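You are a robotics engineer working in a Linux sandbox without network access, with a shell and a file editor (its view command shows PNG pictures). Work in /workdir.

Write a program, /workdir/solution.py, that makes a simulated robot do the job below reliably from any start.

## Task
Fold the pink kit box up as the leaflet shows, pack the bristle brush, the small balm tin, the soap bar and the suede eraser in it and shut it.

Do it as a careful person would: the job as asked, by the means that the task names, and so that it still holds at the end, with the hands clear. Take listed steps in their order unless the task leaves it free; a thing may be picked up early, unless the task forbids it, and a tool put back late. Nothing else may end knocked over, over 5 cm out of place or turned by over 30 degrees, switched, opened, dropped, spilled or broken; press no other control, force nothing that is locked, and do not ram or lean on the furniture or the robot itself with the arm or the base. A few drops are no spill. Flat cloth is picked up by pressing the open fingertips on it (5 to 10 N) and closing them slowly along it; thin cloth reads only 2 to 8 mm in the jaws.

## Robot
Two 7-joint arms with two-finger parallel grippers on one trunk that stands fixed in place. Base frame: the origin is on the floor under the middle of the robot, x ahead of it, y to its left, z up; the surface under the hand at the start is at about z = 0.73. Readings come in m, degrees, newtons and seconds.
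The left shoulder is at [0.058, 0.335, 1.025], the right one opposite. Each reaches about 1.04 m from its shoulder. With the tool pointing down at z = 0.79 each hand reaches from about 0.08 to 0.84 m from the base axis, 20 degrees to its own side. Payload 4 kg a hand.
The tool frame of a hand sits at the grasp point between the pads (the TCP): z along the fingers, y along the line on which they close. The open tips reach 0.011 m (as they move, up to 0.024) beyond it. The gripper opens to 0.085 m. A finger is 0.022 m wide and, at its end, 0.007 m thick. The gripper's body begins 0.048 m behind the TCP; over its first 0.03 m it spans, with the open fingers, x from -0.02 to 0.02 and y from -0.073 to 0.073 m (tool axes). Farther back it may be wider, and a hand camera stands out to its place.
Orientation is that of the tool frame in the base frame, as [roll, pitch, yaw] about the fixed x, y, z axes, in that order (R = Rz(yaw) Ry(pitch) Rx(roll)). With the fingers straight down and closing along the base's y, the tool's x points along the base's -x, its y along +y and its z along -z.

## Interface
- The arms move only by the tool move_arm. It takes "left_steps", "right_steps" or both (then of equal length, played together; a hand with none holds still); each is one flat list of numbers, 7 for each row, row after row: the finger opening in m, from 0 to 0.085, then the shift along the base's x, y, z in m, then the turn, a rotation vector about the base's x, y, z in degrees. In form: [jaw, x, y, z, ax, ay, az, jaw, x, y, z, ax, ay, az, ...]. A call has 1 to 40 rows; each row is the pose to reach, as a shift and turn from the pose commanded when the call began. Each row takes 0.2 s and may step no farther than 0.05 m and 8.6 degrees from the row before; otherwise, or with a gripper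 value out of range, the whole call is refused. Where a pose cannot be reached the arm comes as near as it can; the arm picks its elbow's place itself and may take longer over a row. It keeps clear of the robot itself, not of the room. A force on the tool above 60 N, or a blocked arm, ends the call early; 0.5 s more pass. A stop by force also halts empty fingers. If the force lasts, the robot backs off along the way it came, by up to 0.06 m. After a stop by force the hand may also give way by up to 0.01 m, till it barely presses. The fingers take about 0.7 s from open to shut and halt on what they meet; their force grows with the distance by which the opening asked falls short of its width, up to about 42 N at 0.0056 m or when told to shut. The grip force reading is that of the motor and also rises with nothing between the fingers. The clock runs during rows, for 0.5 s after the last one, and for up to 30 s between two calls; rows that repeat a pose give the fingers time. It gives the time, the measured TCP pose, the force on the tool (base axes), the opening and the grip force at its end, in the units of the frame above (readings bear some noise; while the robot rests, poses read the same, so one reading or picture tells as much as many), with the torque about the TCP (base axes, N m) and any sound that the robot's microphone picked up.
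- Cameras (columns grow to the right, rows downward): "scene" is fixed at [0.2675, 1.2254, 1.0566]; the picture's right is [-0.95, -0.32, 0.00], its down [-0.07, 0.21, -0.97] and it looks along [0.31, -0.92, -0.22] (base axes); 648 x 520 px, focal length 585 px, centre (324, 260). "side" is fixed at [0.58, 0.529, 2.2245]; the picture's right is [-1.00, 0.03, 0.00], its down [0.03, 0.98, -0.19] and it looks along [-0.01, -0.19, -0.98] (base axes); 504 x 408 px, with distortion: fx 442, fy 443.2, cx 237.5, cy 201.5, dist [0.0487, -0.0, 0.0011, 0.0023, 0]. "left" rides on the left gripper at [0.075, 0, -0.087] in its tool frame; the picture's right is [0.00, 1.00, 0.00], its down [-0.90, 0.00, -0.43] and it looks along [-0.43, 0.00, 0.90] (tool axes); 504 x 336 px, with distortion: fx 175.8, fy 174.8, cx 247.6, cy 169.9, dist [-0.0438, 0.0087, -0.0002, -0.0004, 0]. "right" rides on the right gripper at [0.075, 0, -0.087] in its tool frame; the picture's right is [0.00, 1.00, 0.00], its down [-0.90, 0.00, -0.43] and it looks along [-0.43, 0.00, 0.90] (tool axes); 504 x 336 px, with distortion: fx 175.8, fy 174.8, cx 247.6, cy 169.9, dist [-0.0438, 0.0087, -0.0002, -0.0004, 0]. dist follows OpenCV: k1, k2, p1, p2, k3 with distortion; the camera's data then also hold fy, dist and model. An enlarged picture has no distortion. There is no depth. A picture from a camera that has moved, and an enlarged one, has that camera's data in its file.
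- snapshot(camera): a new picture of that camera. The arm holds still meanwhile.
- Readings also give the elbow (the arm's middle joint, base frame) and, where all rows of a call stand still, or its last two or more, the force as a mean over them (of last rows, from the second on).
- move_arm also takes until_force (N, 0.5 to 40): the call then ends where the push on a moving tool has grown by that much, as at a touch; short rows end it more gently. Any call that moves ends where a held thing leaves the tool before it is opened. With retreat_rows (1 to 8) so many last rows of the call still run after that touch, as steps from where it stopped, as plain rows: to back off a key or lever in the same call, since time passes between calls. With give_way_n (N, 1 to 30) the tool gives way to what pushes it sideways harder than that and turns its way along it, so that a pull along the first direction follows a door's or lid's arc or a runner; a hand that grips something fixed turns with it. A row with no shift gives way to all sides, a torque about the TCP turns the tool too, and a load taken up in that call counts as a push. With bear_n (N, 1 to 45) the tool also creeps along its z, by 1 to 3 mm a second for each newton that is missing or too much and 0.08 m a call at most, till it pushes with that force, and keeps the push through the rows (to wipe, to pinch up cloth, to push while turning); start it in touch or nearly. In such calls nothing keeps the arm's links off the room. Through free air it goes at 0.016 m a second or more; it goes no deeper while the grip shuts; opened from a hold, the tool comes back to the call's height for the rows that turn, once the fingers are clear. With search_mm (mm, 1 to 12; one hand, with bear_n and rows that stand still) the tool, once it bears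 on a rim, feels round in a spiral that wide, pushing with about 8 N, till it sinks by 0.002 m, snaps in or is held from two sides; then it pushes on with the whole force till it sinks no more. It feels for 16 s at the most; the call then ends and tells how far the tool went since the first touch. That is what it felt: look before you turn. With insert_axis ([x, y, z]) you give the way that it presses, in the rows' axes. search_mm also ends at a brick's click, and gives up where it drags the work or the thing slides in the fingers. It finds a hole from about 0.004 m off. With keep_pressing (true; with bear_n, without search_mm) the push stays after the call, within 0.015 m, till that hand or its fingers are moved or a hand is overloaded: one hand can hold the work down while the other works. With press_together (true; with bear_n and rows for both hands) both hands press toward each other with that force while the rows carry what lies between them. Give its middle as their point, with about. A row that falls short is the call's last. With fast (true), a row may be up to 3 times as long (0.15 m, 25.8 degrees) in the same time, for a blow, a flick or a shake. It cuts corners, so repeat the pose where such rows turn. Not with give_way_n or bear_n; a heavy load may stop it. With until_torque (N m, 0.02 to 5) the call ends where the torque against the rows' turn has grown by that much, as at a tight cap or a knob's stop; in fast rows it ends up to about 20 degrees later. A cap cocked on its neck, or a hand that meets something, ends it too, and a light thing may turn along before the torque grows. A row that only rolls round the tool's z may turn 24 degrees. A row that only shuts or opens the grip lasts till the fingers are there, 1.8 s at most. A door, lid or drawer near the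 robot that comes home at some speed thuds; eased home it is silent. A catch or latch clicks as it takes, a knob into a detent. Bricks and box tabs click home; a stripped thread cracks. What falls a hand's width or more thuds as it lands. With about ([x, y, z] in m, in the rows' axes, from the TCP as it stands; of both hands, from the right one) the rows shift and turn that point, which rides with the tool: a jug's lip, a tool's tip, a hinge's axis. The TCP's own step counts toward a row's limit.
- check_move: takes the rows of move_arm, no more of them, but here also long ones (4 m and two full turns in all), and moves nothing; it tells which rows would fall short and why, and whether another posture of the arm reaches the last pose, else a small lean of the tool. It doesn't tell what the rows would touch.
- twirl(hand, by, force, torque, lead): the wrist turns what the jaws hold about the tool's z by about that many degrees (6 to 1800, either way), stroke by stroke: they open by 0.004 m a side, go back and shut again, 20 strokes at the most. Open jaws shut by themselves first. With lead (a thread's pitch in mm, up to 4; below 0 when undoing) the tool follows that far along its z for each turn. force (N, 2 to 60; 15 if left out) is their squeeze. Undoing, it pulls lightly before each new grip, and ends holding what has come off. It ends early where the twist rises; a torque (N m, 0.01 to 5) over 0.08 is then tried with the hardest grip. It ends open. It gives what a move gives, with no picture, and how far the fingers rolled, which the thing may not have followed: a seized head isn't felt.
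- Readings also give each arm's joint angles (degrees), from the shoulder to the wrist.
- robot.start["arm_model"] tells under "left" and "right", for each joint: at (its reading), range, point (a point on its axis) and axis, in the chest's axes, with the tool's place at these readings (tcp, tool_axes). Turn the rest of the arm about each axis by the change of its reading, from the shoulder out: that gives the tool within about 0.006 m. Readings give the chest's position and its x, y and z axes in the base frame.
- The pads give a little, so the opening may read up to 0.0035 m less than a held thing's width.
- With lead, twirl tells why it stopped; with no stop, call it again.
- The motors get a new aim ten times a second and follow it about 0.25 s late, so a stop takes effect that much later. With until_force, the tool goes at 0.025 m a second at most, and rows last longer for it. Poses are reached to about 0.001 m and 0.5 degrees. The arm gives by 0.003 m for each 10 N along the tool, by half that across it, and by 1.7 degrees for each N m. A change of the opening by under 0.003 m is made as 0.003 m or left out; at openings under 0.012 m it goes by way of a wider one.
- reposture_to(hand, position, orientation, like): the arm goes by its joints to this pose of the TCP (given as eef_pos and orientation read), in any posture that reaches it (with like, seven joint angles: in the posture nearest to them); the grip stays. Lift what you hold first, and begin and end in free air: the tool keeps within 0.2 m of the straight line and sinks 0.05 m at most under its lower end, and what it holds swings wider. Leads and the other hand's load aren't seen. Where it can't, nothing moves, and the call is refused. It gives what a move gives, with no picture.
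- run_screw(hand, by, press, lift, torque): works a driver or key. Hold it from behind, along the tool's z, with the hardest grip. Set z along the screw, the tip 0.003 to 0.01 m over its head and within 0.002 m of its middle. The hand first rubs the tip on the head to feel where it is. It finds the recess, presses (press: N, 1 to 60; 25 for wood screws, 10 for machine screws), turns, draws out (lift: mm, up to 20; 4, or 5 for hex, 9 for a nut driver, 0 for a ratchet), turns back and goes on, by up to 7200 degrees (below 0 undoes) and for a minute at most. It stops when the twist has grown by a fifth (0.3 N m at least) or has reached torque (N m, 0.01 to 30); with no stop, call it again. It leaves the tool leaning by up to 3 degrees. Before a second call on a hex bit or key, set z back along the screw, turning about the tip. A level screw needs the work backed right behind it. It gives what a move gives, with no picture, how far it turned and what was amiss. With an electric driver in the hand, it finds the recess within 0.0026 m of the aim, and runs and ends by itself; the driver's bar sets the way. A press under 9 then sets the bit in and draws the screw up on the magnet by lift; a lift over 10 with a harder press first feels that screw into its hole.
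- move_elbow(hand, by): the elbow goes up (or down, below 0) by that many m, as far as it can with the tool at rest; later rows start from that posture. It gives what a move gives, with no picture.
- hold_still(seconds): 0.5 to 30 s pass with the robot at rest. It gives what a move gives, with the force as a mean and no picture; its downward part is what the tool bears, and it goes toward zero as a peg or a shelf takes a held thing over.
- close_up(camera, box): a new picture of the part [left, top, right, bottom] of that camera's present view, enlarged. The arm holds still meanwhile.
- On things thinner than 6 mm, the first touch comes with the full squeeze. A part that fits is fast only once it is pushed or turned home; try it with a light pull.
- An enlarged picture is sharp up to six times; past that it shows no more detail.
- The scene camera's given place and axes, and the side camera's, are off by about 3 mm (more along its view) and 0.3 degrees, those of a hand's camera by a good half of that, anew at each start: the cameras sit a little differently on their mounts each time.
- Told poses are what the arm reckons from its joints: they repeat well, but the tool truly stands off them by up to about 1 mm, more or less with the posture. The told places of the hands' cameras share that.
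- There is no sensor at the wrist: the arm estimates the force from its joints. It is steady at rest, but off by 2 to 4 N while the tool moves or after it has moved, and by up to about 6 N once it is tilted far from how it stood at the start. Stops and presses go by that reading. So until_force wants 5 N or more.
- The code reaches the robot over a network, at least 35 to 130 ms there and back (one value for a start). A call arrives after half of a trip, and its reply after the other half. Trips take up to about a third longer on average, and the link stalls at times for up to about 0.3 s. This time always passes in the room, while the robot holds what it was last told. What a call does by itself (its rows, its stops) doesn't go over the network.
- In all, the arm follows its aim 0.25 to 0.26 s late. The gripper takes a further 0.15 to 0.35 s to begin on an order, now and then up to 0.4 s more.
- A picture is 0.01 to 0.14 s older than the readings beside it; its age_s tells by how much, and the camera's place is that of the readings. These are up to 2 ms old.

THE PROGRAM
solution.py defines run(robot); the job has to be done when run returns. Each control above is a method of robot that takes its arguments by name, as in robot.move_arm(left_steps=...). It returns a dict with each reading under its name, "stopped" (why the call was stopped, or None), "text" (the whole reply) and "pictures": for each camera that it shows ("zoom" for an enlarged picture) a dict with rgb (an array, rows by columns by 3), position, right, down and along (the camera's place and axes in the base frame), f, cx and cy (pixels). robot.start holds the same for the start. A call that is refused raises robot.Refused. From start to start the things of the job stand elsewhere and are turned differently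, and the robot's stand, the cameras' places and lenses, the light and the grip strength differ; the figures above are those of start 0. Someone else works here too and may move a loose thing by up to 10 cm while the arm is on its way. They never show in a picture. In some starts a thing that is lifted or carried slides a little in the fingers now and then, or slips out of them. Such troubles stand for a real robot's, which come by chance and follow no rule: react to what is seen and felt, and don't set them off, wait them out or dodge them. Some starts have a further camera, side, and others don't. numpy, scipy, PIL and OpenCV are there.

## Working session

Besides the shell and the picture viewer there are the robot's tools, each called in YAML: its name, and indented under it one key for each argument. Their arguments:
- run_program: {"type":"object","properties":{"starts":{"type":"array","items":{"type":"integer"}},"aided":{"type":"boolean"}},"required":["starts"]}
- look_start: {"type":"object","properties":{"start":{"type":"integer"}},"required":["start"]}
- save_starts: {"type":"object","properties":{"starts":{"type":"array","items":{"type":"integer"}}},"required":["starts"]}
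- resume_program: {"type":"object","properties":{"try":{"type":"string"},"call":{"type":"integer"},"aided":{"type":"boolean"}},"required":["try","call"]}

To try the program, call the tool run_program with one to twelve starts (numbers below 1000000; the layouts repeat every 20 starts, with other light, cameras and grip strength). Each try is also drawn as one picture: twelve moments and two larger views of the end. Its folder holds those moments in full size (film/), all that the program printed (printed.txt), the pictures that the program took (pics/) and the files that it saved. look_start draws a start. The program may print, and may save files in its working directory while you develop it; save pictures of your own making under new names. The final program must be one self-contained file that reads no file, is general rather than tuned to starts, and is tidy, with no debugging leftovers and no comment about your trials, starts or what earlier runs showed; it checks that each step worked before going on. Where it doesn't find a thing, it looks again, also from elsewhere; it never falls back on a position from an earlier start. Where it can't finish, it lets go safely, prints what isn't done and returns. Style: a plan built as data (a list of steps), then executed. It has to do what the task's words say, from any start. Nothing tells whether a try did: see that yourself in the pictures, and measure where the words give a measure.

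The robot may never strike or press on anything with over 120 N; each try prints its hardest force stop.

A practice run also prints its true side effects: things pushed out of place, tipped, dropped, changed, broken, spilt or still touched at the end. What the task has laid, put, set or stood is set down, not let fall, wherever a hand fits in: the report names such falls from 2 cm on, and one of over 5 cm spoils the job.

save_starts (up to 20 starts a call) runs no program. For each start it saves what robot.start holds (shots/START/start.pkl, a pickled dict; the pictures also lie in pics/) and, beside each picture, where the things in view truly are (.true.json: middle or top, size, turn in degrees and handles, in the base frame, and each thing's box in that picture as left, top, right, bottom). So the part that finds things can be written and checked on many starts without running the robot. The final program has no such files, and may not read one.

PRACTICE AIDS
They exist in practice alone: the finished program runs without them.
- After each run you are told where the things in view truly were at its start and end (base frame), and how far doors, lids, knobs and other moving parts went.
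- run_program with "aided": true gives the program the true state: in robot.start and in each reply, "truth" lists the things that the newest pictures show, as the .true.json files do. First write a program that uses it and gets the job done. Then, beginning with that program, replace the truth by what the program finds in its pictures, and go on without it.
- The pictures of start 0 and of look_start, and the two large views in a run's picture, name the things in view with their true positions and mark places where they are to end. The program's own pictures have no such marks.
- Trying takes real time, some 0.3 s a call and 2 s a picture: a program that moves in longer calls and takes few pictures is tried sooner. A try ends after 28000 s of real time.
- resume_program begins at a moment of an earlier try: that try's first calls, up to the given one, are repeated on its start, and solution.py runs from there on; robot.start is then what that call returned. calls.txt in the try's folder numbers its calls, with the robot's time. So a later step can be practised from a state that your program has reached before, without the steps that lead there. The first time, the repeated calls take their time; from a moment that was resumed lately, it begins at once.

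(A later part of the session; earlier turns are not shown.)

View /workdir/v/odd.png

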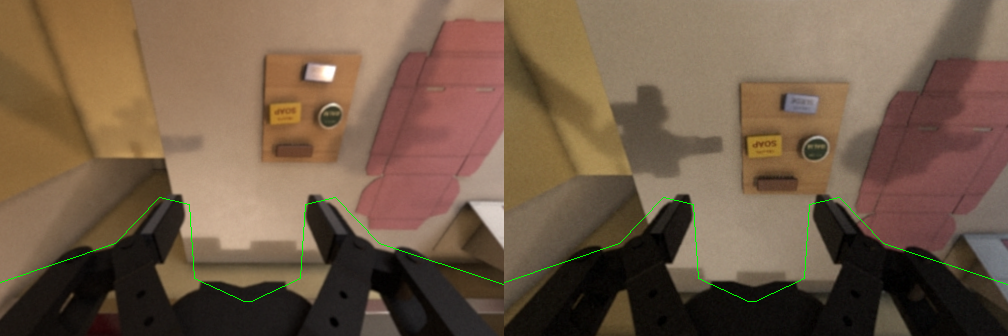

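```bash
cd /workdir && wc -l src/*.py && cat mk.py && cat x_drop.py && cat src/a_rig.py
```

```text
  168 src/a_rig.py
  279 src/ab_sight.py
  639 src/b_job.py
  280 src/b_job_045.py
  267 src/b_job_old.py
   82 src/dev.py
 1715 total
#!/usr/bin/env python3
"""mk.py final | mk.py LAST [run dirs with kept.pkl] [extra.py]"""
import sys,re,pickle,base64,py_compile
src=''.join(open('src/'+f).read() for f in ('a_rig.py','ab_sight.py','b_job.py'))
if sys.argv[1]=='final':
    src=''.join(l for l in src.splitlines(True) if not l.rstrip().endswith('#dev'))
    src=src.replace('          job.find_blank()','        job.find_blank()')
else:
    K={}
    for d in sys.argv[2:]:
        if not d.endswith('.py'): K.update(pickle.load(open(d+'/kept.pkl','rb')))
    src+=open('src/dev.py').read()+f"LAST={sys.argv[1]}\nSTATES={base64.b64encode(pickle.dumps(K))!r}\n"
    for d in sys.argv[2:]:
        if d.endswith('.py'): src+=open(d).read()
open('solution.py','w').write(src); py_compile.compile('solution.py',doraise=True)
import random
_go=Job.go; DROP=dict(rng=None,seen=set())
_pack_one=Job.pack_one
def pack_one(self,name):
    DROP['name']=name; return _pack_one(self,name)
Job.pack_one=pack_one
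def go(self,hand,path,**o):
    if DROP['rng'] is None: DROP['rng']=random.Random(int(self.arms.state['time']*1000+self.arms.state['left_eef_pos'][0]*1e5))
    R=DROP['rng']
    if self.load and o.get('step')==0.03 and DROP['name'] not in DROP['seen']:
        DROP['seen'].add(DROP['name'])
        if R.random()<0.55:
            rows=self.arms.rows({hand:path},0.005); k=int(len(rows)*R.uniform(0.25,1))
            _go(self,hand,[r[hand] for r in rows[:k]][::-1][::4][::-1],step=.03)
            q=opened(self.arms.aim[hand],self.arms.aim[hand][6]+0.012); self.load=None; _go(self,hand,[q,q,q])
            self.arms.call('snapshot',camera=hand)
            t=TRUTH[DROP['name']]
            log('   DROP',DROP['name'],'at',self.box.local(*q[:2])*1000,'lands',self.box.local(*t['centre'][:2])*1000,t['centre'][2],t['yaw'],t.get('tilt'))
            self.load=hand
            raise Failed('injected drop')
    return _go(self,hand,path,**o)
Job.go=go
import re
from collections import namedtuple

import cv2
import numpy as np
from scipy.spatial.distance import cdist
from scipy.spatial.transform import Rotation as Rot

HANDS = ("left", "right")
SIGN = {"left": 1, "right": -1}
OTHER = {"left": "right", "right": "left"}
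DOWN = np.diag([1.0, -1.0, -1.0])
SHOULDER, ARM, WRIST = (0.058, 0.335, 1.025), 0.722, 0.31


class Failed(Exception):
    """A step could not be carried out."""


def vec(*values):
    return np.array(values, float)


def sin(degrees):
    return np.sin(np.radians(degrees))


def cos(degrees):
    return np.cos(np.radians(degrees))


def turn(axis, degrees):
    return Rot.from_rotvec(np.asarray(axis, float) * degrees, degrees=True).as_matrix()


def tool_axes(heading, lean):
    """Tool pointing down, its camera toward `heading`, its body leaning by (toward x, toward y) degrees."""
    return turn((-lean[1], lean[0], 0), 1) @ turn((0, 0, 1), heading) @ DOWN


def tip_reach(jaw):
    """How far the fingertips reach beyond the TCP at this opening."""
    return np.sqrt(0.0575 ** 2 - (jaw / 2 - 0.0055) ** 2) - 0.033


def pose(point, heading, lean=(0, 0), jaw=0.0, spot=(0, 0, 0)):
    """The pose [x, y, z, heading, lean x, lean y, jaw] that brings a spot of the fingertips to a point."""
    tcp = point - tool_axes(heading, lean) @ (np.asarray(spot, float) + (0, 0, tip_reach(jaw)))
    return np.r_[tcp, heading, lean, jaw]


def within_reach(hand, q):
    """The pose, leaned about the fingertips toward the shoulder as far as the arm needs to get there."""
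    shoulder = vec(*SHOULDER) * (1, SIGN[hand], 1)
    tip = q[:3] + tool_axes(q[3], q[4:6])[:, 2] * tip_reach(q[6])
    for _ in range(3):
        way = shoulder - q[:3] + WRIST * tool_axes(q[3], q[4:6])[:, 2]
        lack = np.linalg.norm(way) - ARM
        if lack > 0:
            q = pose(tip, q[3], q[4:6] + np.degrees(lack / WRIST) * way[:2] / np.linalg.norm(way[:2]), q[6])
    return q


class Arms:
    """Moves the hands through absolute poses and keeps track of what was last commanded."""

    def __init__(self, robot):
        self.robot, self.state = robot, robot.start
        self.aim, self.posture, self.clicks = {}, {}, 0
        for hand in HANDS:
            wound = self.joints(hand)[6] * np.sign(self.state["arm_model"][hand]["axis"][6][2])
            self.aim[hand] = self.measured(hand, wound)

    def call(self, name, **arguments):
        reply = getattr(self.robot, name)(**arguments)
        if "left_eef_pos" in reply:
            self.state = reply
        self.clicks += sum(line.count("click") for line in reply["text"].splitlines() if "heard:" in line)
        return reply

    def measured(self, hand, near=None):
        near = self.aim[hand][3] if near is None else near
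        axes = Rot.from_euler("xyz", self.state[hand + "_orientation"], degrees=True).as_matrix()
        up = -axes[:, 2]
        lean = up[:2] / max(np.hypot(*up[:2]), 1e-9) * np.degrees(np.arctan2(np.hypot(*up[:2]), up[2]))
        ahead = turn((lean[1], -lean[0], 0), 1) @ axes[:, 0]
        heading = near + (np.degrees(np.arctan2(ahead[1], ahead[0])) - near + 180) % 360 - 180
        return np.r_[self.state[hand + "_eef_pos"], heading, lean, np.clip(self.width(hand), 0, 0.085)]

    def joints(self, hand):
        return list(self.state[hand + "_joint angles"])

    def take_bearings(self):
        """With the hands in free air: note the posture, and go on from where a hand is if it has given way."""
        for hand in HANDS:
            self.posture[hand] = self.joints(hand)
            if np.linalg.norm((self.measured(hand) - self.aim[hand])[:3]) > 0.002:
                log('   RESYNC', hand, (self.measured(hand) - self.aim[hand])[:3] * 1000)  #dev
                self.aim[hand] = np.r_[self.measured(hand)[:6], self.aim[hand][6]]

    def flipped(self, hand):
        """Whether the wrist is bent the other way than in the noted posture; it then can't turn as far."""
        return hand in self.posture and self.joints(hand)[5] * self.posture[hand][5] < 0

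    def reposture(self, hand, q):
        """Go to a pose by the joints, into the noted posture."""
        q = within_reach(hand, q)
        orientation = Rot.from_matrix(tool_axes(q[3], q[4:6])).as_euler("xyz", degrees=True)
        self.call("reposture_to", hand=hand, position=q[:3].tolist(), orientation=orientation.tolist(),
                  like=self.posture[hand])
        log('   REPOSTURE', hand, self.joints(hand), (self.measured(hand, q[3]) - q)[:6] * (1000, 1000, 1000, 1, 1, 1))  #dev
        self.aim[hand] = np.r_[self.measured(hand, q[3])[:6], self.aim[hand][6]]

    def width(self, hand):
        return self.state[hand + "_gripper_width"]

    def holds(self, hand):
        """Whether something keeps the fingers from closing as far as they were told."""
        return self.width(hand) > self.aim[hand][6] + 0.0015 and self.state[hand + "_grip_force"] > 6

    def force(self, hand):
        return np.array(self.state[hand + "_contact_force"])

    def rows(self, paths, step):
        """Poses, row by row, that lead through {hand: [pose, ...]} in steps of at most `step` m."""
        rows, last = [], self.aim
        for k in range(max(map(len, paths.values()))):
            goal = {hand: within_reach(hand, path[min(k, len(path) - 1)]) for hand, path in paths.items()}
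            gaps = [goal[hand] - last[hand] for hand in paths]
            count = max(max(np.linalg.norm(d[:3]) / step, (abs(d[3]) + np.hypot(*d[4:6])) / 8.2) for d in gaps)
            shares = np.linspace(0, 1, max(1, int(np.ceil(count - 1e-6))) + 1)[1:]
            rows += [{hand: last[hand] + share * gap for hand, gap in zip(paths, gaps)} for share in shares]
            last = goal
        return rows

    def move(self, paths, step=0.04, carrying=False, **options):
        """Run {hand: [pose, ...]}. Returns why it ended early, or None.

        Card that slips off the fingers also stops the robot; unless a thing is carried, the move then goes on.
        """
        rows, slips = self.rows(paths, step), 0
        while rows:
            part, rows = rows[:40], rows[40:]
            steps = {hand + "_steps": self.steps(hand, [row[hand] for row in part]) for hand in part[0]}
            reply = self.call("move_arm", **steps, **options)
            stopped = reply["stopped"] or ("out of reach" if "out of reach" in reply["text"] else None)
            before = dict(self.aim)
            self.aim.update(part[-1])
            if not stopped:
                continue
            for hand in HANDS if reply["stopped"] else part[0]:
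                self.aim[hand] = np.r_[self.measured(hand)[:6], self.aim[hand][6]]
            slips += 1
            if carrying or slips > 8 or "left the tool" not in stopped:
                return stopped
            row = re.search(r"row (\d+)", stopped)
            left = part[min(int(row.group(1)), len(part)) - 1 if row else -1:] + rows
            rows = self.rows({hand: [row.get(hand, before[hand]) for row in left] for hand in HANDS}, step)
        return None

    def steps(self, hand, poses):
        start = self.aim[hand]
        back = tool_axes(start[3], start[4:6]).T
        numbers = []
        for q in poses:
            spin = Rot.from_matrix(tool_axes(q[3], q[4:6]) @ back).as_rotvec(degrees=True)
            numbers += [float(np.clip(q[6], 0, 0.085)), *(q[:3] - start[:3]).tolist(), *spin.tolist()]
        return numbers
```

```bash
cd /workdir && cat src/ab_sight.py
```

```text
# ---------------------------------------------------------------- the things

TABLE, BOARD, CARD = 0.73, 0.009, 0.003
HALF_X, HALF_Y, WALL = 0.0765, 0.0915, 0.0495

# size: length, width and height; patch: the coloured part of the top; spot, heading: how it goes into the box
Good = namedtuple("Good", "size patch spot heading")
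GOODS = {
    "bristle brush": Good((0.082, 0.028, 0.021), (0.082, 0.029), (0.031, 0.033), -90),
    "small balm tin": Good((0.05, 0.05, 0.018), (0.041, 0.04), (-0.024, 0.038), 0),
    "soap bar": Good((0.062, 0.04, 0.018), (0.063, 0.041), (-0.021, -0.04), -90),
    "suede eraser": Good((0.054, 0.028, 0.017), (0.055, 0.029), (0.032, -0.047), -90),
}


def is_round(name):
    return GOODS[name].size[0] == GOODS[name].size[1]


def mirrored(half):
    return half + [(x, -y) for x, y in half[::-1]]


def cut_blank():
    """{panel: (parent, outline)}, drawn in mm with x toward the lid. Each outline closes along its crease."""
    panels = {
        "base": (None, mirrored([(-76.5, 91.5), (76.5, 91.5)])),
        "front wall": ("base", mirrored([(-76.5, 93), (-125, 93)])),
        "wall top": ("front wall", mirrored([(-125, 90), (-132, 90)])),
        "inner wall": ("wall top", mirrored([(-132, 89), (-179.5, 86), (-179.5, 67), (-182.5, 65), (-182.5, 35),
                                             (-179.5, 33)])),
        "back wall": ("base", mirrored([(76.5, 92), (126, 92)])),
        "lid": ("back wall", mirrored([(126, 87), (270, 87)])),
        "flap": ("lid", mirrored([(270, 82), (310, 70.5)])),
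    }
    for hand, s in SIGN.items():
        for name, parent, outline in (
            ("side", "base", [(-73.5, 91.5), (-73.5, 140.5), (73.5, 140.5), (73.5, 91.5)]),
            ("front ear", hand + " side", [(-73.5, 94.5), (-132.5, 94.5), (-132.5, 129), (-113, 139), (-73.5, 139)]),
            ("back ear", hand + " side", [(73.5, 94), (130.5, 94), (130.5, 129), (110, 139), (73.5, 139)]),
            ("wing", "lid", [(130, 87), (140, 104), (157, 118), (178, 128), (246.5, 128), (263, 87)]),
        ):
            panels[f"{hand} {name}"] = (parent, [(x, s * y) for x, y in outline])
    return {name: (parent, np.c_[np.array(outline) / 1000, np.full(len(outline), CARD / 2)])
            for name, (parent, outline) in panels.items()}


PANELS = cut_blank()
FOLDS = [name for name in PANELS if name != "base"]
CREASES = {("front wall", 2), ("wall top", 2), ("back wall", 2), ("lid", 1), ("lid", 2), ("lid", 3),
           *((hand + " side", edge) for hand in HANDS for edge in (1, 3))}
CORNERS = np.array(mirrored([(-0.069, 0.09), (0.072, 0.09)]))
WALLS = np.linspace(CORNERS, np.roll(CORNERS, 1, axis=0), 40).reshape(-1, 2)
SLOT = np.array([(-72.5, 32, 3), (-68, 32, 3), (-68, 68, 3), (-72.5, 68, 3)]) / 1000


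class Box:
    """Where the blank lies (x, y, yaw) and how far each of its panels is folded."""

    def __init__(self, place, angle=None):
        self.place = vec(*place)
        self.angle = dict.fromkeys(FOLDS, 0.0) if angle is None else dict(angle)
        self.axes = turn((0, 0, 1), self.place[2])

    def point(self, x, y, z):
        return vec(*self.place[:2], TABLE) + self.axes @ vec(x, y, z)

    def local(self, x, y):
        return (vec(x, y) - self.place[:2]) @ self.axes[:2, :2]

    def pose(self, point, heading, lean=(0, 0), jaw=0.0, spot=(0, 0, 0)):
        """A hand's pose, given in the box's axes."""
        return pose(self.point(*point), heading + self.place[2], self.axes[:2, :2] @ lean, jaw, spot)

    def shapes(self):
        """{panel: (outline, normal)} and the outlines of the slots, in the base frame."""
        frames = {"base": (self.axes, self.point(0, 0, 0))}
        for name in FOLDS:
            parent, outline = PANELS[name]
            axes, origin = frames[parent]
            crease = outline[-1] - outline[0]
            crease *= np.sign(np.cross(crease, outline[1] - outline[0])[2]) / np.linalg.norm(crease)
            folded = axes @ turn(crease, self.angle[name])
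            frames[name] = folded, origin + (axes - folded) @ outline[0]
        panels = {name: (PANELS[name][1] @ axes.T + origin, axes[:, 2]) for name, (axes, origin) in frames.items()}
        return panels, [SLOT * (1, s, 1) @ self.axes.T + self.point(0, 0, 0) for s in (1, -1)]


# ---------------------------------------------------------------- sight

# Colours are the pinkness and the warmth of log RGB, as against the table; shade hardly changes them.
COLOUR_AXES = np.float32([(1, -1.7, 0.7), (0.5, 0.5, -1)])
COLOUR_SPREAD = np.float32([0.05, 0.09])
COLOURS = {"table": (0, 0), "board": (-0.02, 0.33), "card": (0.37, 0.18), "bristle brush": (0.15, 0.29),
           "small balm tin": (-0.26, 0.08), "soap bar": (-0.27, 0.66), "suede eraser": (0.09, -0.31)}
CUT_EDGE = 100
# fault: how much a patch differs in size from the top of the good that lies flat
Seen = namedtuple("Seen", "fault place yaw length")
FLAT, UNSEEN = 0.35, Seen(1.5, None, 0, 0)
SHUT_FINGERS = np.array(mirrored([(0.06, 0.11), (0.28, 0.18), (0.29, 0.47), (1.2, 1.8)]))[:, ::-1]


class View:
    """A picture of a hand's camera, freed of distortion. `table` is the table's colour, if it is known."""

    def __init__(self, hand, picture, table=None):
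        self.hand = hand
        self.origin = vec(*picture["position"])
        self.axes = np.c_[picture["right"], picture["down"], picture["along"]]
        self.focal = vec(picture["f"], picture.get("fy", picture["f"]))
        self.centre = vec(picture["cx"], picture["cy"])
        lens = np.array([[self.focal[0], 0, self.centre[0]], [0, self.focal[1], self.centre[1]], [0, 0, 1]])
        rgb = cv2.undistort(picture["rgb"].astype(np.float32), lens, vec(*picture.get("dist", [0] * 5)))
        self.size = rgb.shape[1::-1]
        light = cv2.GaussianBlur(rgb.sum(2), (0, 0), 2)
        self.light = light / np.percentile(light, 80)
        self.lit = np.clip(self.light * 6 - 0.7, 0, 1)
        self.trust = cv2.fillPoly(self.lit.copy(), [np.int32(SHUT_FINGERS * self.focal + self.centre)], 0)
        colour = np.log(cv2.GaussianBlur(rgb, (0, 0), 0.6) + 4) @ COLOUR_AXES.T
        self.table = np.median(colour[self.trust > 0.9], axis=0) if table is None else table
        self.colour = colour - self.table
        self.pink = np.clip((self.colour[..., 0] - 0.04) / 0.32, 0, 1)

    def pixels(self, points, mount):
        """Where points fall in the picture; `mount` corrects the camera's place (mm) and axes (degrees)."""
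        seen = ((points - self.origin) @ self.axes - mount[:3] / 1000) @ turn(mount[3:], 1)
        return seen[..., :2] / np.maximum(seen[..., 2:], 0.01) * self.focal + self.centre

    def draw(self, shapes, mount):
        """The pink that the blank would show: its faces count fully, its cut edges little."""
        panels, slots = shapes
        canvas = np.zeros((self.size[1] * 3, self.size[0] * 3), np.uint8)
        fine = lambda points: np.int32((self.pixels(np.array(points), mount) * 3 + 1) * 16)
        nearness = lambda middle: 3 * middle[2] - np.linalg.norm(middle - self.origin)
        for name in sorted(panels, key=lambda name: nearness(panels[name][0].mean(0))):
            outline, normal = panels[name]
            up = normal * CARD / 2 * np.sign((self.origin - outline[0]) @ normal)
            face, back = fine([outline + up, outline - up])
            for edge in range(len(face)):
                cut = edge > 0 and name != "base" and (name, edge) not in CREASES
                band = np.array([face[edge - 1], face[edge], back[edge], back[edge - 1]])
                cv2.fillConvexPoly(canvas, band, CUT_EDGE if cut else 255, shift=4)
            cv2.fillPoly(canvas, [face], 255, shift=4)
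            if name == "base":
                cv2.fillPoly(canvas, fine(slots), CUT_EDGE, shift=4)
        drawn = cv2.resize(canvas, self.size, interpolation=cv2.INTER_AREA).astype(np.float32) / 255
        return cv2.GaussianBlur(drawn, (0, 0), 1.2) ** 2

    def misfit(self, shapes, mount, blur):
        gap, stride = (self.draw(shapes, mount) - self.pink) * self.trust, max(1, int(blur))
        return cv2.GaussianBlur(gap, (0, 0), blur)[::stride, ::stride].ravel() * stride

    def likeness(self, name):
        """For each pixel, how likely it shows this thing. Very dark pixels count only if they are green."""
        seen = np.maximum(self.colour, (-0.3, -1))
        odds = {kind: np.exp(-np.sum(((seen - colour) / COLOUR_SPREAD) ** 2, axis=2) / 2)
                for kind, colour in COLOURS.items()}
        return np.float32(odds[name] / (sum(odds.values()) + np.exp(-12)) * np.maximum(self.lit, seen[..., 0] < -0.2))

    def patches(self, image, middle, radius, mount):
        """Outlines (x, y) of the patches where an image of this view is high, on the level of `middle`."""
        span = np.arange(-radius, radius, 0.001)
        grid = np.dstack([*np.meshgrid(span, span), np.zeros((len(span),) * 2)]) + middle
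        mask = np.uint8(cv2.remap(image, np.float32(self.pixels(grid, mount)), None, cv2.INTER_LINEAR) > 0.5)
        for operation, size in ((cv2.MORPH_CLOSE, 5), (cv2.MORPH_OPEN, 7)):
            mask = cv2.morphologyEx(mask, operation, cv2.getStructuringElement(cv2.MORPH_ELLIPSE, (size, size)))
        outlines = cv2.findContours(mask, cv2.RETR_EXTERNAL, cv2.CHAIN_APPROX_NONE)[0]
        return [np.float32(grid[outline[:, 0, 1], outline[:, 0, 0], :2]) for outline in outlines]


def descend(misfit, start, spread, step, blurs):
    """Gauss-Newton on pictures, from blurred to sharp. Each value is drawn to its start, by its spread."""
    values = start.copy()
    for blur in blurs:
        steps = step * max(1, blur / 2)
        for _ in range(6):
            now = misfit(values, blur)
            slope = np.array([(misfit(values + d, blur) - misfit(values - d, blur)) / (2 * d.sum())
                              for d in np.diag(steps)])
            weighed = slope / (1 + (now / max(1, int(blur)) / 0.4) ** 2)
            change = np.linalg.solve(weighed @ slope.T + np.diag(spread ** -2.0),
                                     weighed @ now + (values - start) / spread ** 2)
            values -= change
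            if np.all(abs(change) < 0.15 * steps):
                break
    return values


class Sight:
    """Finds the box, by matching its folded outline, and the goods, by colour, in the hands' pictures."""

    SPREAD, STEP = (0.05, 0.05, 10), (0.001, 0.001, 0.3)

    def __init__(self):
        self.mounts = dict.fromkeys(HANDS, np.zeros(6))

    def misfit(self, views, box, blur, mounts=None):
        shapes = box.shapes()
        return np.concatenate([view.misfit(shapes, (mounts or self.mounts)[view.hand], blur) for view in views])

    def cost(self, views, box):
        return np.sum(self.misfit(views, box, 1.5) ** 2)

    def matches(self, views, box):
        """Whether the pink in and around the box's outline is mostly what the box explains."""
        shared = either = 0
        for view in views:
            drawn = view.draw(box.shapes(), self.mounts[view.hand])
            near = view.trust * cv2.dilate(drawn, np.ones((21, 21)))
            shared += np.sum(near * np.minimum(drawn, view.pink))
            either += np.sum(near * np.maximum(drawn, view.pink))
        self.share = shared / (either + 1), shared  #dev
        return shared > max(0.65 * either, 2000)

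    def fit(self, views, box, blurs, folds=()):
        """The box nearby, with these folds free, that matches the pictures best."""
        build = lambda values: Box(values[:3], {**box.angle, **dict(zip(folds, values[3:]))})
        return build(descend(lambda values, blur: self.misfit(views, build(values), blur),
                             np.r_[box.place, [box.angle[name] for name in folds]],
                             np.r_[self.SPREAD, [8] * len(folds)], np.r_[self.STEP, [1.5] * len(folds)], blurs))

    def search(self, views, box):
        """The box at the largest pink patch, wherever that lies."""
        found = [box]
        middle = np.mean([outline.mean(0) for outline, _ in Box((0, 0, 0), box.angle).shapes()[0].values()], axis=0)
        for view in views:
            patches = view.patches(view.pink * view.trust, box.point(0.05, 0, CARD), 0.4, self.mounts[view.hand])
            for patch in sorted(patches, key=cv2.contourArea)[-1:]:
                for yaw in (0, 90, 180, -90):
                    place = (*(patch.mean(0) - (turn((0, 0, 1), yaw) @ middle)[:2]), yaw)
                    found.append(self.fit(views, Box(place, box.angle), (16, 8, 3)))
        return min(found, key=lambda box: self.cost(views, box))

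    def calibrate(self, views, box):
        """From views with each hand turned two ways, learn how the cameras sit. Returns the box."""
        mounts = lambda values: dict(zip(HANDS, values[3:].reshape(2, 6)))
        values = descend(lambda values, blur: self.misfit(views, Box(values[:3], box.angle), blur, mounts(values)),
                         np.r_[box.place, np.zeros(12)], np.r_[self.SPREAD, np.tile(np.repeat((1.5, 0.2), 3), 2)],
                         np.r_[self.STEP, np.tile(np.repeat((1, 0.2), 3), 2)], (3, 1.5, 0.7))
        self.mounts = mounts(values)
        return Box(values[:3], box.angle)

    def track(self, views, box, expected):
        """The box after a step that should have brought some folds to the expected angles."""
        found = []
        for angle in ({**box.angle, **expected}, box.angle):
            guess = self.fit(views, Box(box.place, angle), (8, 3))
            for name in [*expected] * min(2, len(expected)):
                trials = [Box(guess.place, {**guess.angle, name: a}) for a in (angle[name], *range(0, 121, 6))]
                guess = min(trials, key=lambda trial: self.cost(views, trial)
                            + 0.3 * abs(trial.angle[name] - angle[name]))
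            found.append(self.fit(views, guess, (3, 1.5, 0.7), [*expected]))
            if all(abs(found[0].angle[name] - expected[name]) < 10 for name in expected):
                break
        return min(found, key=lambda box: self.cost(views, box))

    def outlines(self, view, name, middle, radius, image=None):
        """The patches of a good's colour, if it stands on the level of `middle` and within `radius` of it."""
        image = view.likeness(name) if image is None else image
        return view.patches(image, middle + (0, 0, GOODS[name].size[2]), radius, self.mounts[view.hand])

    def find(self, view, name, middle, radius):
        """The patch that is most like the good. The tin may also lie on its lid and show a bright disc of metal."""
        def measure(patch, size):
            centre, sides, yaw = cv2.minAreaRect(patch * 1000)
            fault = np.sum(abs(np.log((vec(max(sides), min(sides)) + 1) / 1000 / size)))
            return Seen(fault, vec(*centre) / 1000, yaw + 90 * (sides[1] > sides[0]), max(sides) / 1000)

        good = GOODS[name]
        found = [UNSEEN] + [measure(patch, good.patch) for patch in self.outlines(view, name, middle, radius)]
        if is_round(name) and min(seen.fault for seen in found) > FLAT:
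            grey = np.all(abs(view.colour - (-0.03, -0.1)) < (0.13, 0.25), axis=2)
            discs = [measure(patch, good.size[:2]) for level in np.geomspace(0.8, 1.6, 15)
                     for patch in self.outlines(view, name, middle, radius, np.float32(grey & (view.light > level)))
                     if abs(np.log(cv2.contourArea(patch) / (np.pi / 4 * good.size[0] ** 2))) < 0.2]
            found += [disc._replace(fault=FLAT + disc.fault) for disc in discs if disc.fault < 0.2][1:]
        return min(found, key=lambda seen: seen.fault)
```

```bash
cd /workdir && sed -n 1,330p src/b_job.py
```

```text
# ---------------------------------------------------------------- the work

SQUEEZE = 0.005


def raised(q, by):
    return q + vec(0, 0, by, 0, 0, 0, 0)


def at_height(q, z):
    return np.r_[q[:2], TABLE + z, q[3:]]


def opened(q, jaw):
    return np.r_[q[:6], jaw]


def toward(degrees):
    return vec(cos(degrees), sin(degrees))


def metres(*points):
    return np.array(points) / 1000


def along(yaw):
    """The heading along a line that suits the wrists."""
    return (yaw + 135) % 180 - 135


def lies(name, seen):
    """Whether a good is seen flat or on its side, not on end."""
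    return seen.fault < FLAT or seen.length > 0.85 * GOODS[name].size[0]


class Job:
    """The robot at the box. Points are in the box's axes: x toward the lid, y to the left, z up from the table."""

    def __init__(self, robot):
        self.arms, self.sight = Arms(robot), Sight()
        self.box, self.table, self.views = None, {}, []
        self.attempt, self.load = 0, None

    # ---- moving

    def move(self, paths, **options):
        """Run {hand: [pose, ...]}. Tells whether a touch that was asked for ended it."""
        stopped = self.arms.move(paths, carrying=bool(self.load), **options)
        if stopped and ("until_force" not in options or "left the tool" in stopped):
            raise Failed(stopped)
        return bool(stopped)

    def go(self, hand, path, **options):
        return self.move({hand: path}, **options)

    def travel(self, goals, height=0.12):
        """Up, across and down to {hand: pose}."""
        over = lambda q: at_height(q, max(height, q[2] - TABLE))
        self.move({hand: [over(self.arms.aim[hand]), over(goal), goal] for hand, goal in goals.items()})

    def press(self, hand, q, force, sideways=(0, 0), done=bool):
        """Press down at q till the hand bears with about that force and pushes sideways as asked, or till done()."""
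        free, goal = self.arms.force(hand), raised(q, -force / 3000)
        for _ in range(4):
            self.go(hand, [goal], step=0.008)
            miss = -vec(*sideways, -force) - (self.arms.force(hand) - free)
            if force == 47: show(self, 'pressing', hand)  #dev
            if done() or abs(miss[2]) < min(0.12 * force, 4) and np.linalg.norm(miss[:2]) < 4:
                break
            goal = goal - np.r_[np.clip(miss / (1600, 1600, 2300), -0.009, 0.009), 0, 0, 0, 0]
            goal[2] = max(goal[2], q[2] - 0.033)

    def holder(self, x, y, heading, lean):
        """The pose of shut fingers that hold the flat card down."""
        return self.box.pose((x, y, CARD + 0.011 * sin(np.hypot(*lean))), heading, lean)

    def side_holder(self, hand, x, y):
        """The pose in which the other hand holds the card, leaning away from this hand's side."""
        s = SIGN[hand]
        return self.holder(x, -y * s, -90 * s, (0, -25 * s))

    def let_go(self, hand, by=0.01):
        q = np.r_[self.arms.measured(hand)[:3], self.arms.aim[hand][3:]]
        self.go(hand, [q, raised(q, by)], step=0.015)

    def back_off(self):
        """Set down what is carried, let go of the card and lift both hands."""
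        arms, load, self.load = self.arms, self.load, None
        for hand in HANDS:
            q = opened(arms.measured(hand), arms.aim[hand][6])
            if arms.holds(hand):
                if hand == load:
                    arms.move({hand: [at_height(q, 0.02)]}, step=0.005, until_force=6)
                    q = arms.aim[hand]
                q = opened(q, min(0.085, arms.width(hand) + (0.012 if hand == load else 0.05)))
            arms.move({hand: [q, q, q, at_height(q, max(0.2, q[2] - TABLE))]}, step=0.02)

    # ---- looking

    def view(self, hand, table=None):
        return View(hand, self.arms.call("snapshot", camera=hand)["pictures"][hand], table)

    def view_from_sides(self, box):
        goals = {hand: box.pose((0.05, 0.09 * s, 0.212), 90 * s, (0, 15 * s)) for hand, s in SIGN.items()}
        flipped = {hand: at_height(self.arms.aim[hand], 0.28) for hand in HANDS if self.arms.flipped(hand)}
        if flipped:
            self.travel({hand: raised(goal + vec(0, 0.12 * SIGN[hand], 0, 0, 0, 0, 0), 0.05)
                         for hand, goal in goals.items()} | flipped)
            for hand in flipped:
                self.arms.reposture(hand, raised(goals[hand], 0.05))
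        self.travel(goals, 0.235)
        self.arms.take_bearings()
        self.views = [self.view(hand) for hand in HANDS]
        self.table = {view.hand: view.table for view in self.views}
        return self.views

    def find_blank(self):
        """Find the flat blank, then calibrate both cameras on it, with each hand turned two ways."""
        for place in ((0.48, 0.15, 0), (0.48, -0.12, 0), (0.38, 0.25, 0), (0.58, 0, 0)):
            box = self.sight.search(self.view_from_sides(Box(place)), Box(place))
            if self.sight.matches(self.views, box):
                break
        else:
            raise Failed("the flat box is nowhere to be seen")
        if abs(box.place[2]) > 25:
            raise Failed("the box lies turned too far for the arms to fold it")
        self.travel({hand: box.pose((0.03, 0.085 * s, 0.2), 0) for hand, s in SIGN.items()})
        views = [self.view(hand) for hand in HANDS]
        self.box = self.sight.calibrate(views + self.view_from_sides(box), box)

    def look(self, expected):
        """Bring the box's place and the folds that were worked on up to date."""
        for _ in range(3):
            views = self.view_from_sides(self.box)
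            box = self.sight.track(views, self.box, expected)
            if not self.sight.matches(views, box):
                box = self.sight.track(views, self.sight.search(views, self.box), expected)
            if self.sight.matches(views, box):
                shift, self.box = np.linalg.norm(box.place[:2] - self.box.place[:2]), box
                if shift < 0.03:
                    return
        raise Failed("the box can't be made out")

    # ---- folding

    def lift_edge(self, hand, hinge, out, length, heading, hold, angle, lean=(0, 0)):
        """Prise a flat panel off the table: push its edge toward the crease and drag it up by friction.

        The panel reaches `length` from `hinge` in the direction `out`, and the other hand holds the card at `hold`.
        Returns the fingertip's pose by distance from the crease and height, and how far the arm gave.
        """
        box, arms, force = self.box, self.arms, 28
        ahead, shift = box.axes[:2, :2] @ toward(out), vec(0, 0)

        def tip(r, z):
            return box.pose((*(hinge + (r + shift[0]) * toward(out)), z + shift[1]), heading,
                            1.5 * toward(out) + lean, spot=(-0.011 * cos(heading - out), 0, 0))

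        outside = length + 0.008
        self.travel({hand: tip(outside, 0.02), OTHER[hand]: raised(hold, 0.008)})
        self.press(OTHER[hand], hold, 42, 9 * ahead)
        self.go(hand, [tip(outside, 0.005), tip(outside, -0.002), tip(outside, -0.002)])
        shift[1] = arms.measured(hand)[2] - within_reach(hand, tip(outside, 0))[2]
        if shift[1] > 0.005:
            raise Failed("the finger did not get down to the table")
        r = length - force / 2100
        self.go(hand, [tip(outside, -0.001), tip(r, -0.001)], step=0.005)
        for _ in range(3):
            push = arms.force(hand)[:2] @ ahead
            if push > force - 2:
                break
            r -= min(0.009, (force - push) / 1400)
            self.go(hand, [tip(r, -0.001)], step=0.005)
        if push < force / 3:
            raise Failed("the finger slid over the card's edge")
        lag = (arms.measured(hand) - arms.aim[hand])[:2] @ ahead
        show(self, f'edge lag={lag*1000:.1f} shift={(r + lag - length)*1000:.1f},{shift[1]*1000:.1f}', 'both')  #dev
        if abs(r + lag - length) < 0.008:
            shift[0] = r + lag - length
        self.go(hand, [tip((length - lag) * cos(a), (length - 0.008) * sin(a)) for a in np.linspace(0, angle, 7)[1:]])
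        self.go(hand, [tip(outside, (length - 0.012) * sin(angle))], step=0.012)
        show(self, 'flip', hand)  #dev
        return tip, lag

    def flip(self, hand, hinge, out, length, hold, depth):
        """Raise a flat panel and crease it to `depth` degrees, since card springs back by almost half."""
        tip, lag = self.lift_edge(hand, hinge, out, length, out, hold, 38)
        outside, r = length + 0.008, length - 0.0085
        self.go(hand, [tip(outside, 0.005), tip(outside, 0), tip(outside, 0), tip(length, 0), tip(length - lag / 2, 0)])
        up = [tip((length - lag * share) * cos(a), r * sin(a))
              for a, share in ((12, 0.5), (24, 0.4), (36, 0.25), (50, 0.1), (65, 0))]
        over = [tip(r * cos(a) + CARD / 2 * sin(a), r * sin(a) + CARD / 2 * (1 - cos(a)))
                for a in [*np.arange(80, depth - 4, 14), depth, depth]]
        self.go(hand, up + over)
        show(self, 'over', hand)  #dev
        self.go(hand, over[-3::-1] + [tip(0.035, 0.04)])

    def raise_side(self, hand):
        self.flip(hand, vec(0, SIGN[hand] * HALF_Y), 90 * SIGN[hand], WALL, self.side_holder(hand, 0, 0.03), 141)
        self.let_go(OTHER[hand])

    def fold_ears(self, hand):
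        """Sweep each ear round its crease on the leaning side wall, then nudge that wall up again."""
        s, box, hold = SIGN[hand], self.box, self.side_holder(hand, 0, 0.03)

        def tip(end, a, r=0.045):
            wall = HALF_Y + np.interp(a, (0, 60, 120), (0.0073, 0.0052, 0.0073))
            return box.pose((end * (0.0735 + r * cos(a) + 0.011 * sin(a)), s * (wall - r * sin(a) + 0.014 * cos(a)),
                             0.027 + 0.012 * max(0, sin(a))), 90 * s)

        self.travel({OTHER[hand]: raised(hold, 0.008), hand: box.pose((-0.115, s * 0.14, 0.08), 90 * s)})
        self.press(OTHER[hand], hold, 18)
        for end, ear in ((-1, "front ear"), (1, "back ear")):
            if box.angle[f"{hand} {ear}"] > 82:
                continue
            self.travel({hand: tip(end, -35)}, 0.09)
            sweep = [tip(end, a) for a in np.linspace(-15, 183, 12)]
            self.go(hand, sweep + sweep[-1:])
            show(self, 'ear', hand)  #dev
            self.go(hand, sweep[-2:3:-1] + [tip(end, 45)])
            show(self, 'back', hand)  #dev
            self.go(hand, [tip(end, a) for a in (60, 80, 100, 110, 100, 90, 80, 70, 55)] + [raised(tip(end, 55), 0.05)])
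            show(self, 'rest')  #dev
        beside = lambda y: box.pose((0, s * y, 0.028), 90 * s, spot=(-0.011, 0, 0))
        self.travel({hand: beside(0.14)}, 0.09)
        self.go(hand, [beside(0.0935), beside(0.0935), beside(0.125)], step=0.015)
        self.let_go(OTHER[hand])

    def lift_front(self):
        """Prise up the front's far edge and push the whole front up against the ears once, to crease it."""
        hold = self.holder(0.015, -0.01, 0, (12, 18))
        tip, _ = self.lift_edge("right", vec(-0.1285, -0.01), 180, 0.051, 0, hold, 48, (0, -12))
        for points, step in (([(-190, 5), (-190, 0), (-190, 0), (-176, 0), (-172, 10), (-162, 28), (-145, 48)], 0.015),
                             ([(-122, 65), (-101, 76), (-84, 80), (-67, 80)], 0.015),
                             ([(-100, 84), (-160, 100)], 0.025)):
            self.go("right", [tip(-0.1285 - x, z) for x, z in metres(*points)], step=step)
            show(self, 'front', 'right')  #dev
        self.let_go("left")

    def stand_sides(self):
        """Set the right side upright; the open left hand then keeps both up by pressing on the back ears."""
        box = self.box
        around = lambda y, z, jaw: box.pose((-0.035, y, z), 180, jaw=jaw)
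        on_ears = lambda y, z: box.pose((0.075, y, z), 0, jaw=0.085)
        self.travel({"right": around(-0.104, 0.07, 0.05), "left": on_ears(0.014, 0.075)}, 0.13)
        self.go("right", [around(*q) for q in metres((-104, 8, 50), (-98, 7, 28), (-93.5, 6, 14), (-91.5, 5, 6))],
                step=0.02)
        self.go("left", [on_ears(*q) for q in metres((14, 58), (7, 50), (0, 44), (0, 28))], step=0.008)
        show(self, 'ears', 'left')  #dev
        self.go("right", [around(-HALF_Y, z, 0.025) for z in (0.006, 0.07)] + [box.pose((-0.08, -0.13, 0.13), 180)])
        show(self, 'off', 'left')  #dev
        if self.arms.measured("left")[2] < on_ears(0, 0.03)[2]:
            raise Failed("the left fingers slipped off the back ears")

    def astride(self, *spans, times=1, tilt=0):
        """The right hand's poses at the front wall, each given by its near and far fingertip's x and height in mm."""
        return [self.box.pose((near, -0.035, z + 0.0035), 90, (-tilt, -18), far - near, (0, (near - far) / 2, 0))
                for near, far, z in metres(*spans) for _ in range(times)]

    def bend_front(self):
        """Get the right fingers astride the upright front wall, with the inner wall bent down under the far one."""
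        def pushing(angles, shift=(0, 0)):
            x, z = (48.5, 7, 36) @ toward(180 - np.cumsum(angles)).T + (-79.5, 1.5) + shift
            return x - 48, x, z

        rest = vec(*[self.box.angle[name] for name in ("front wall", "wall top", "inner wall")])
        if rest[1] + rest[2] < 50:
            upright = vec(90, rest[1] + 7, rest[2] + 8)
            bends = [*np.linspace(rest, upright, 5), *np.linspace(upright, (90, 15, 96), 6)[1:]]
            path = self.astride(pushing(rest, (-28, -10)), *map(pushing, bends))
        else:  # the inner wall is creased already and would land on the ears: the near finger goes first
            path = (self.astride((-122, -37, 26), (-100, -15, 33), (-77, 8, 40), tilt=25)
                    + self.astride((-77, -35, 44), times=4, tilt=25))
        self.travel({"right": path[0]}, 0.13)
        self.go("right", path[1:], step=0.012)
        show(self, 'below', 'both')  #dev
        self.go("right", self.astride((-76, -41, 42), times=3), step=0.012)
        show(self, 'upright', 'both')  #dev

    def lock_front(self):
        """Roll the front wall over the ears, squeeze it flat and press its tabs into their slots."""
        box, arms = self.box, self.arms
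        on_top = lambda z: box.pose((-0.076, 0.052, z), 0, (0, 18))
        work = lambda *spans, times: self.go("right", self.astride(*spans, times=times), step=0.012)
        self.stand_sides()
        self.bend_front()
        work((-76, -41, 36), (-77, -47, 29), (-77, -55, 23), (-78, -62, 20), (-78, -65, 19), (-78, -65, 19), times=2)
        show(self, f'roll w={arms.width("right")*1000:.1f}', 'both')  #dev
        self.let_go("left", 0.04)
        work((-75, -72, 20), times=4)
        show(self, f'squeeze w={arms.width("right")*1000:.1f}', 'right')  #dev
        if not 0.005 < arms.width("right") < 0.022:
            raise Failed("the front wall did not fold flat round the ears")
        self.go("left", [box.pose((0.03, 0.07, 0.1), 0, (0, 15)), on_top(0.084), on_top(0.064)])
        arms.clicks = 0
        locked = lambda: arms.clicks >= 2
        for _ in range(3):
            work((-78, -69, 20), times=3)
            self.press("left", on_top(0.056), 47, done=locked)
            for span in ((-78, -69, 13), (-81, -63, 13)):
                if not locked():
                    self.go("right", self.astride(span, times=3), step=0.004)
                    show(self, 'drag', 'both')  #dev
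            if locked():
                break
            self.let_go("left", 0.008)
            work((-75, -72, 20), times=4)
        self.go("right", self.astride((-86, -61, 22), (-105, -30, 30), times=3) + self.astride((-105, -30, 90))
                + [box.pose((-0.075, -0.16, 0.12), 90, (0, -18))])
        self.let_go("left")
        if locked():
            self.press_home()

    def press_home(self):
        """Press straight down on the rolled front wall, to seat its tabs."""
        home = self.box.pose((-0.075, 0, 0.053), 0)
        self.travel({"left": raised(home, 0.012), "right": self.box.pose((0, -0.2, 0.2), -90)}, 0.065)
        show(self, 'before home', 'left')  #dev
        self.press("left", home, 36)
        show(self, 'home', 'left')  #dev
        self.let_go("left")

    def draw_near(self):
        """Slide the tray toward the robot, so that both hands reach the lid's far end."""
        box, way = self.box, self.box.place[0] - 0.44
        if way > 0.008:
            hook = lambda x, z: box.pose((x, 0, z), 0, jaw=0.085, spot=(-0.011, 0, 0))
            self.travel({"left": hook(-0.05, 0.022), "right": box.pose((-0.1, -0.22, 0.2), -90)})
```

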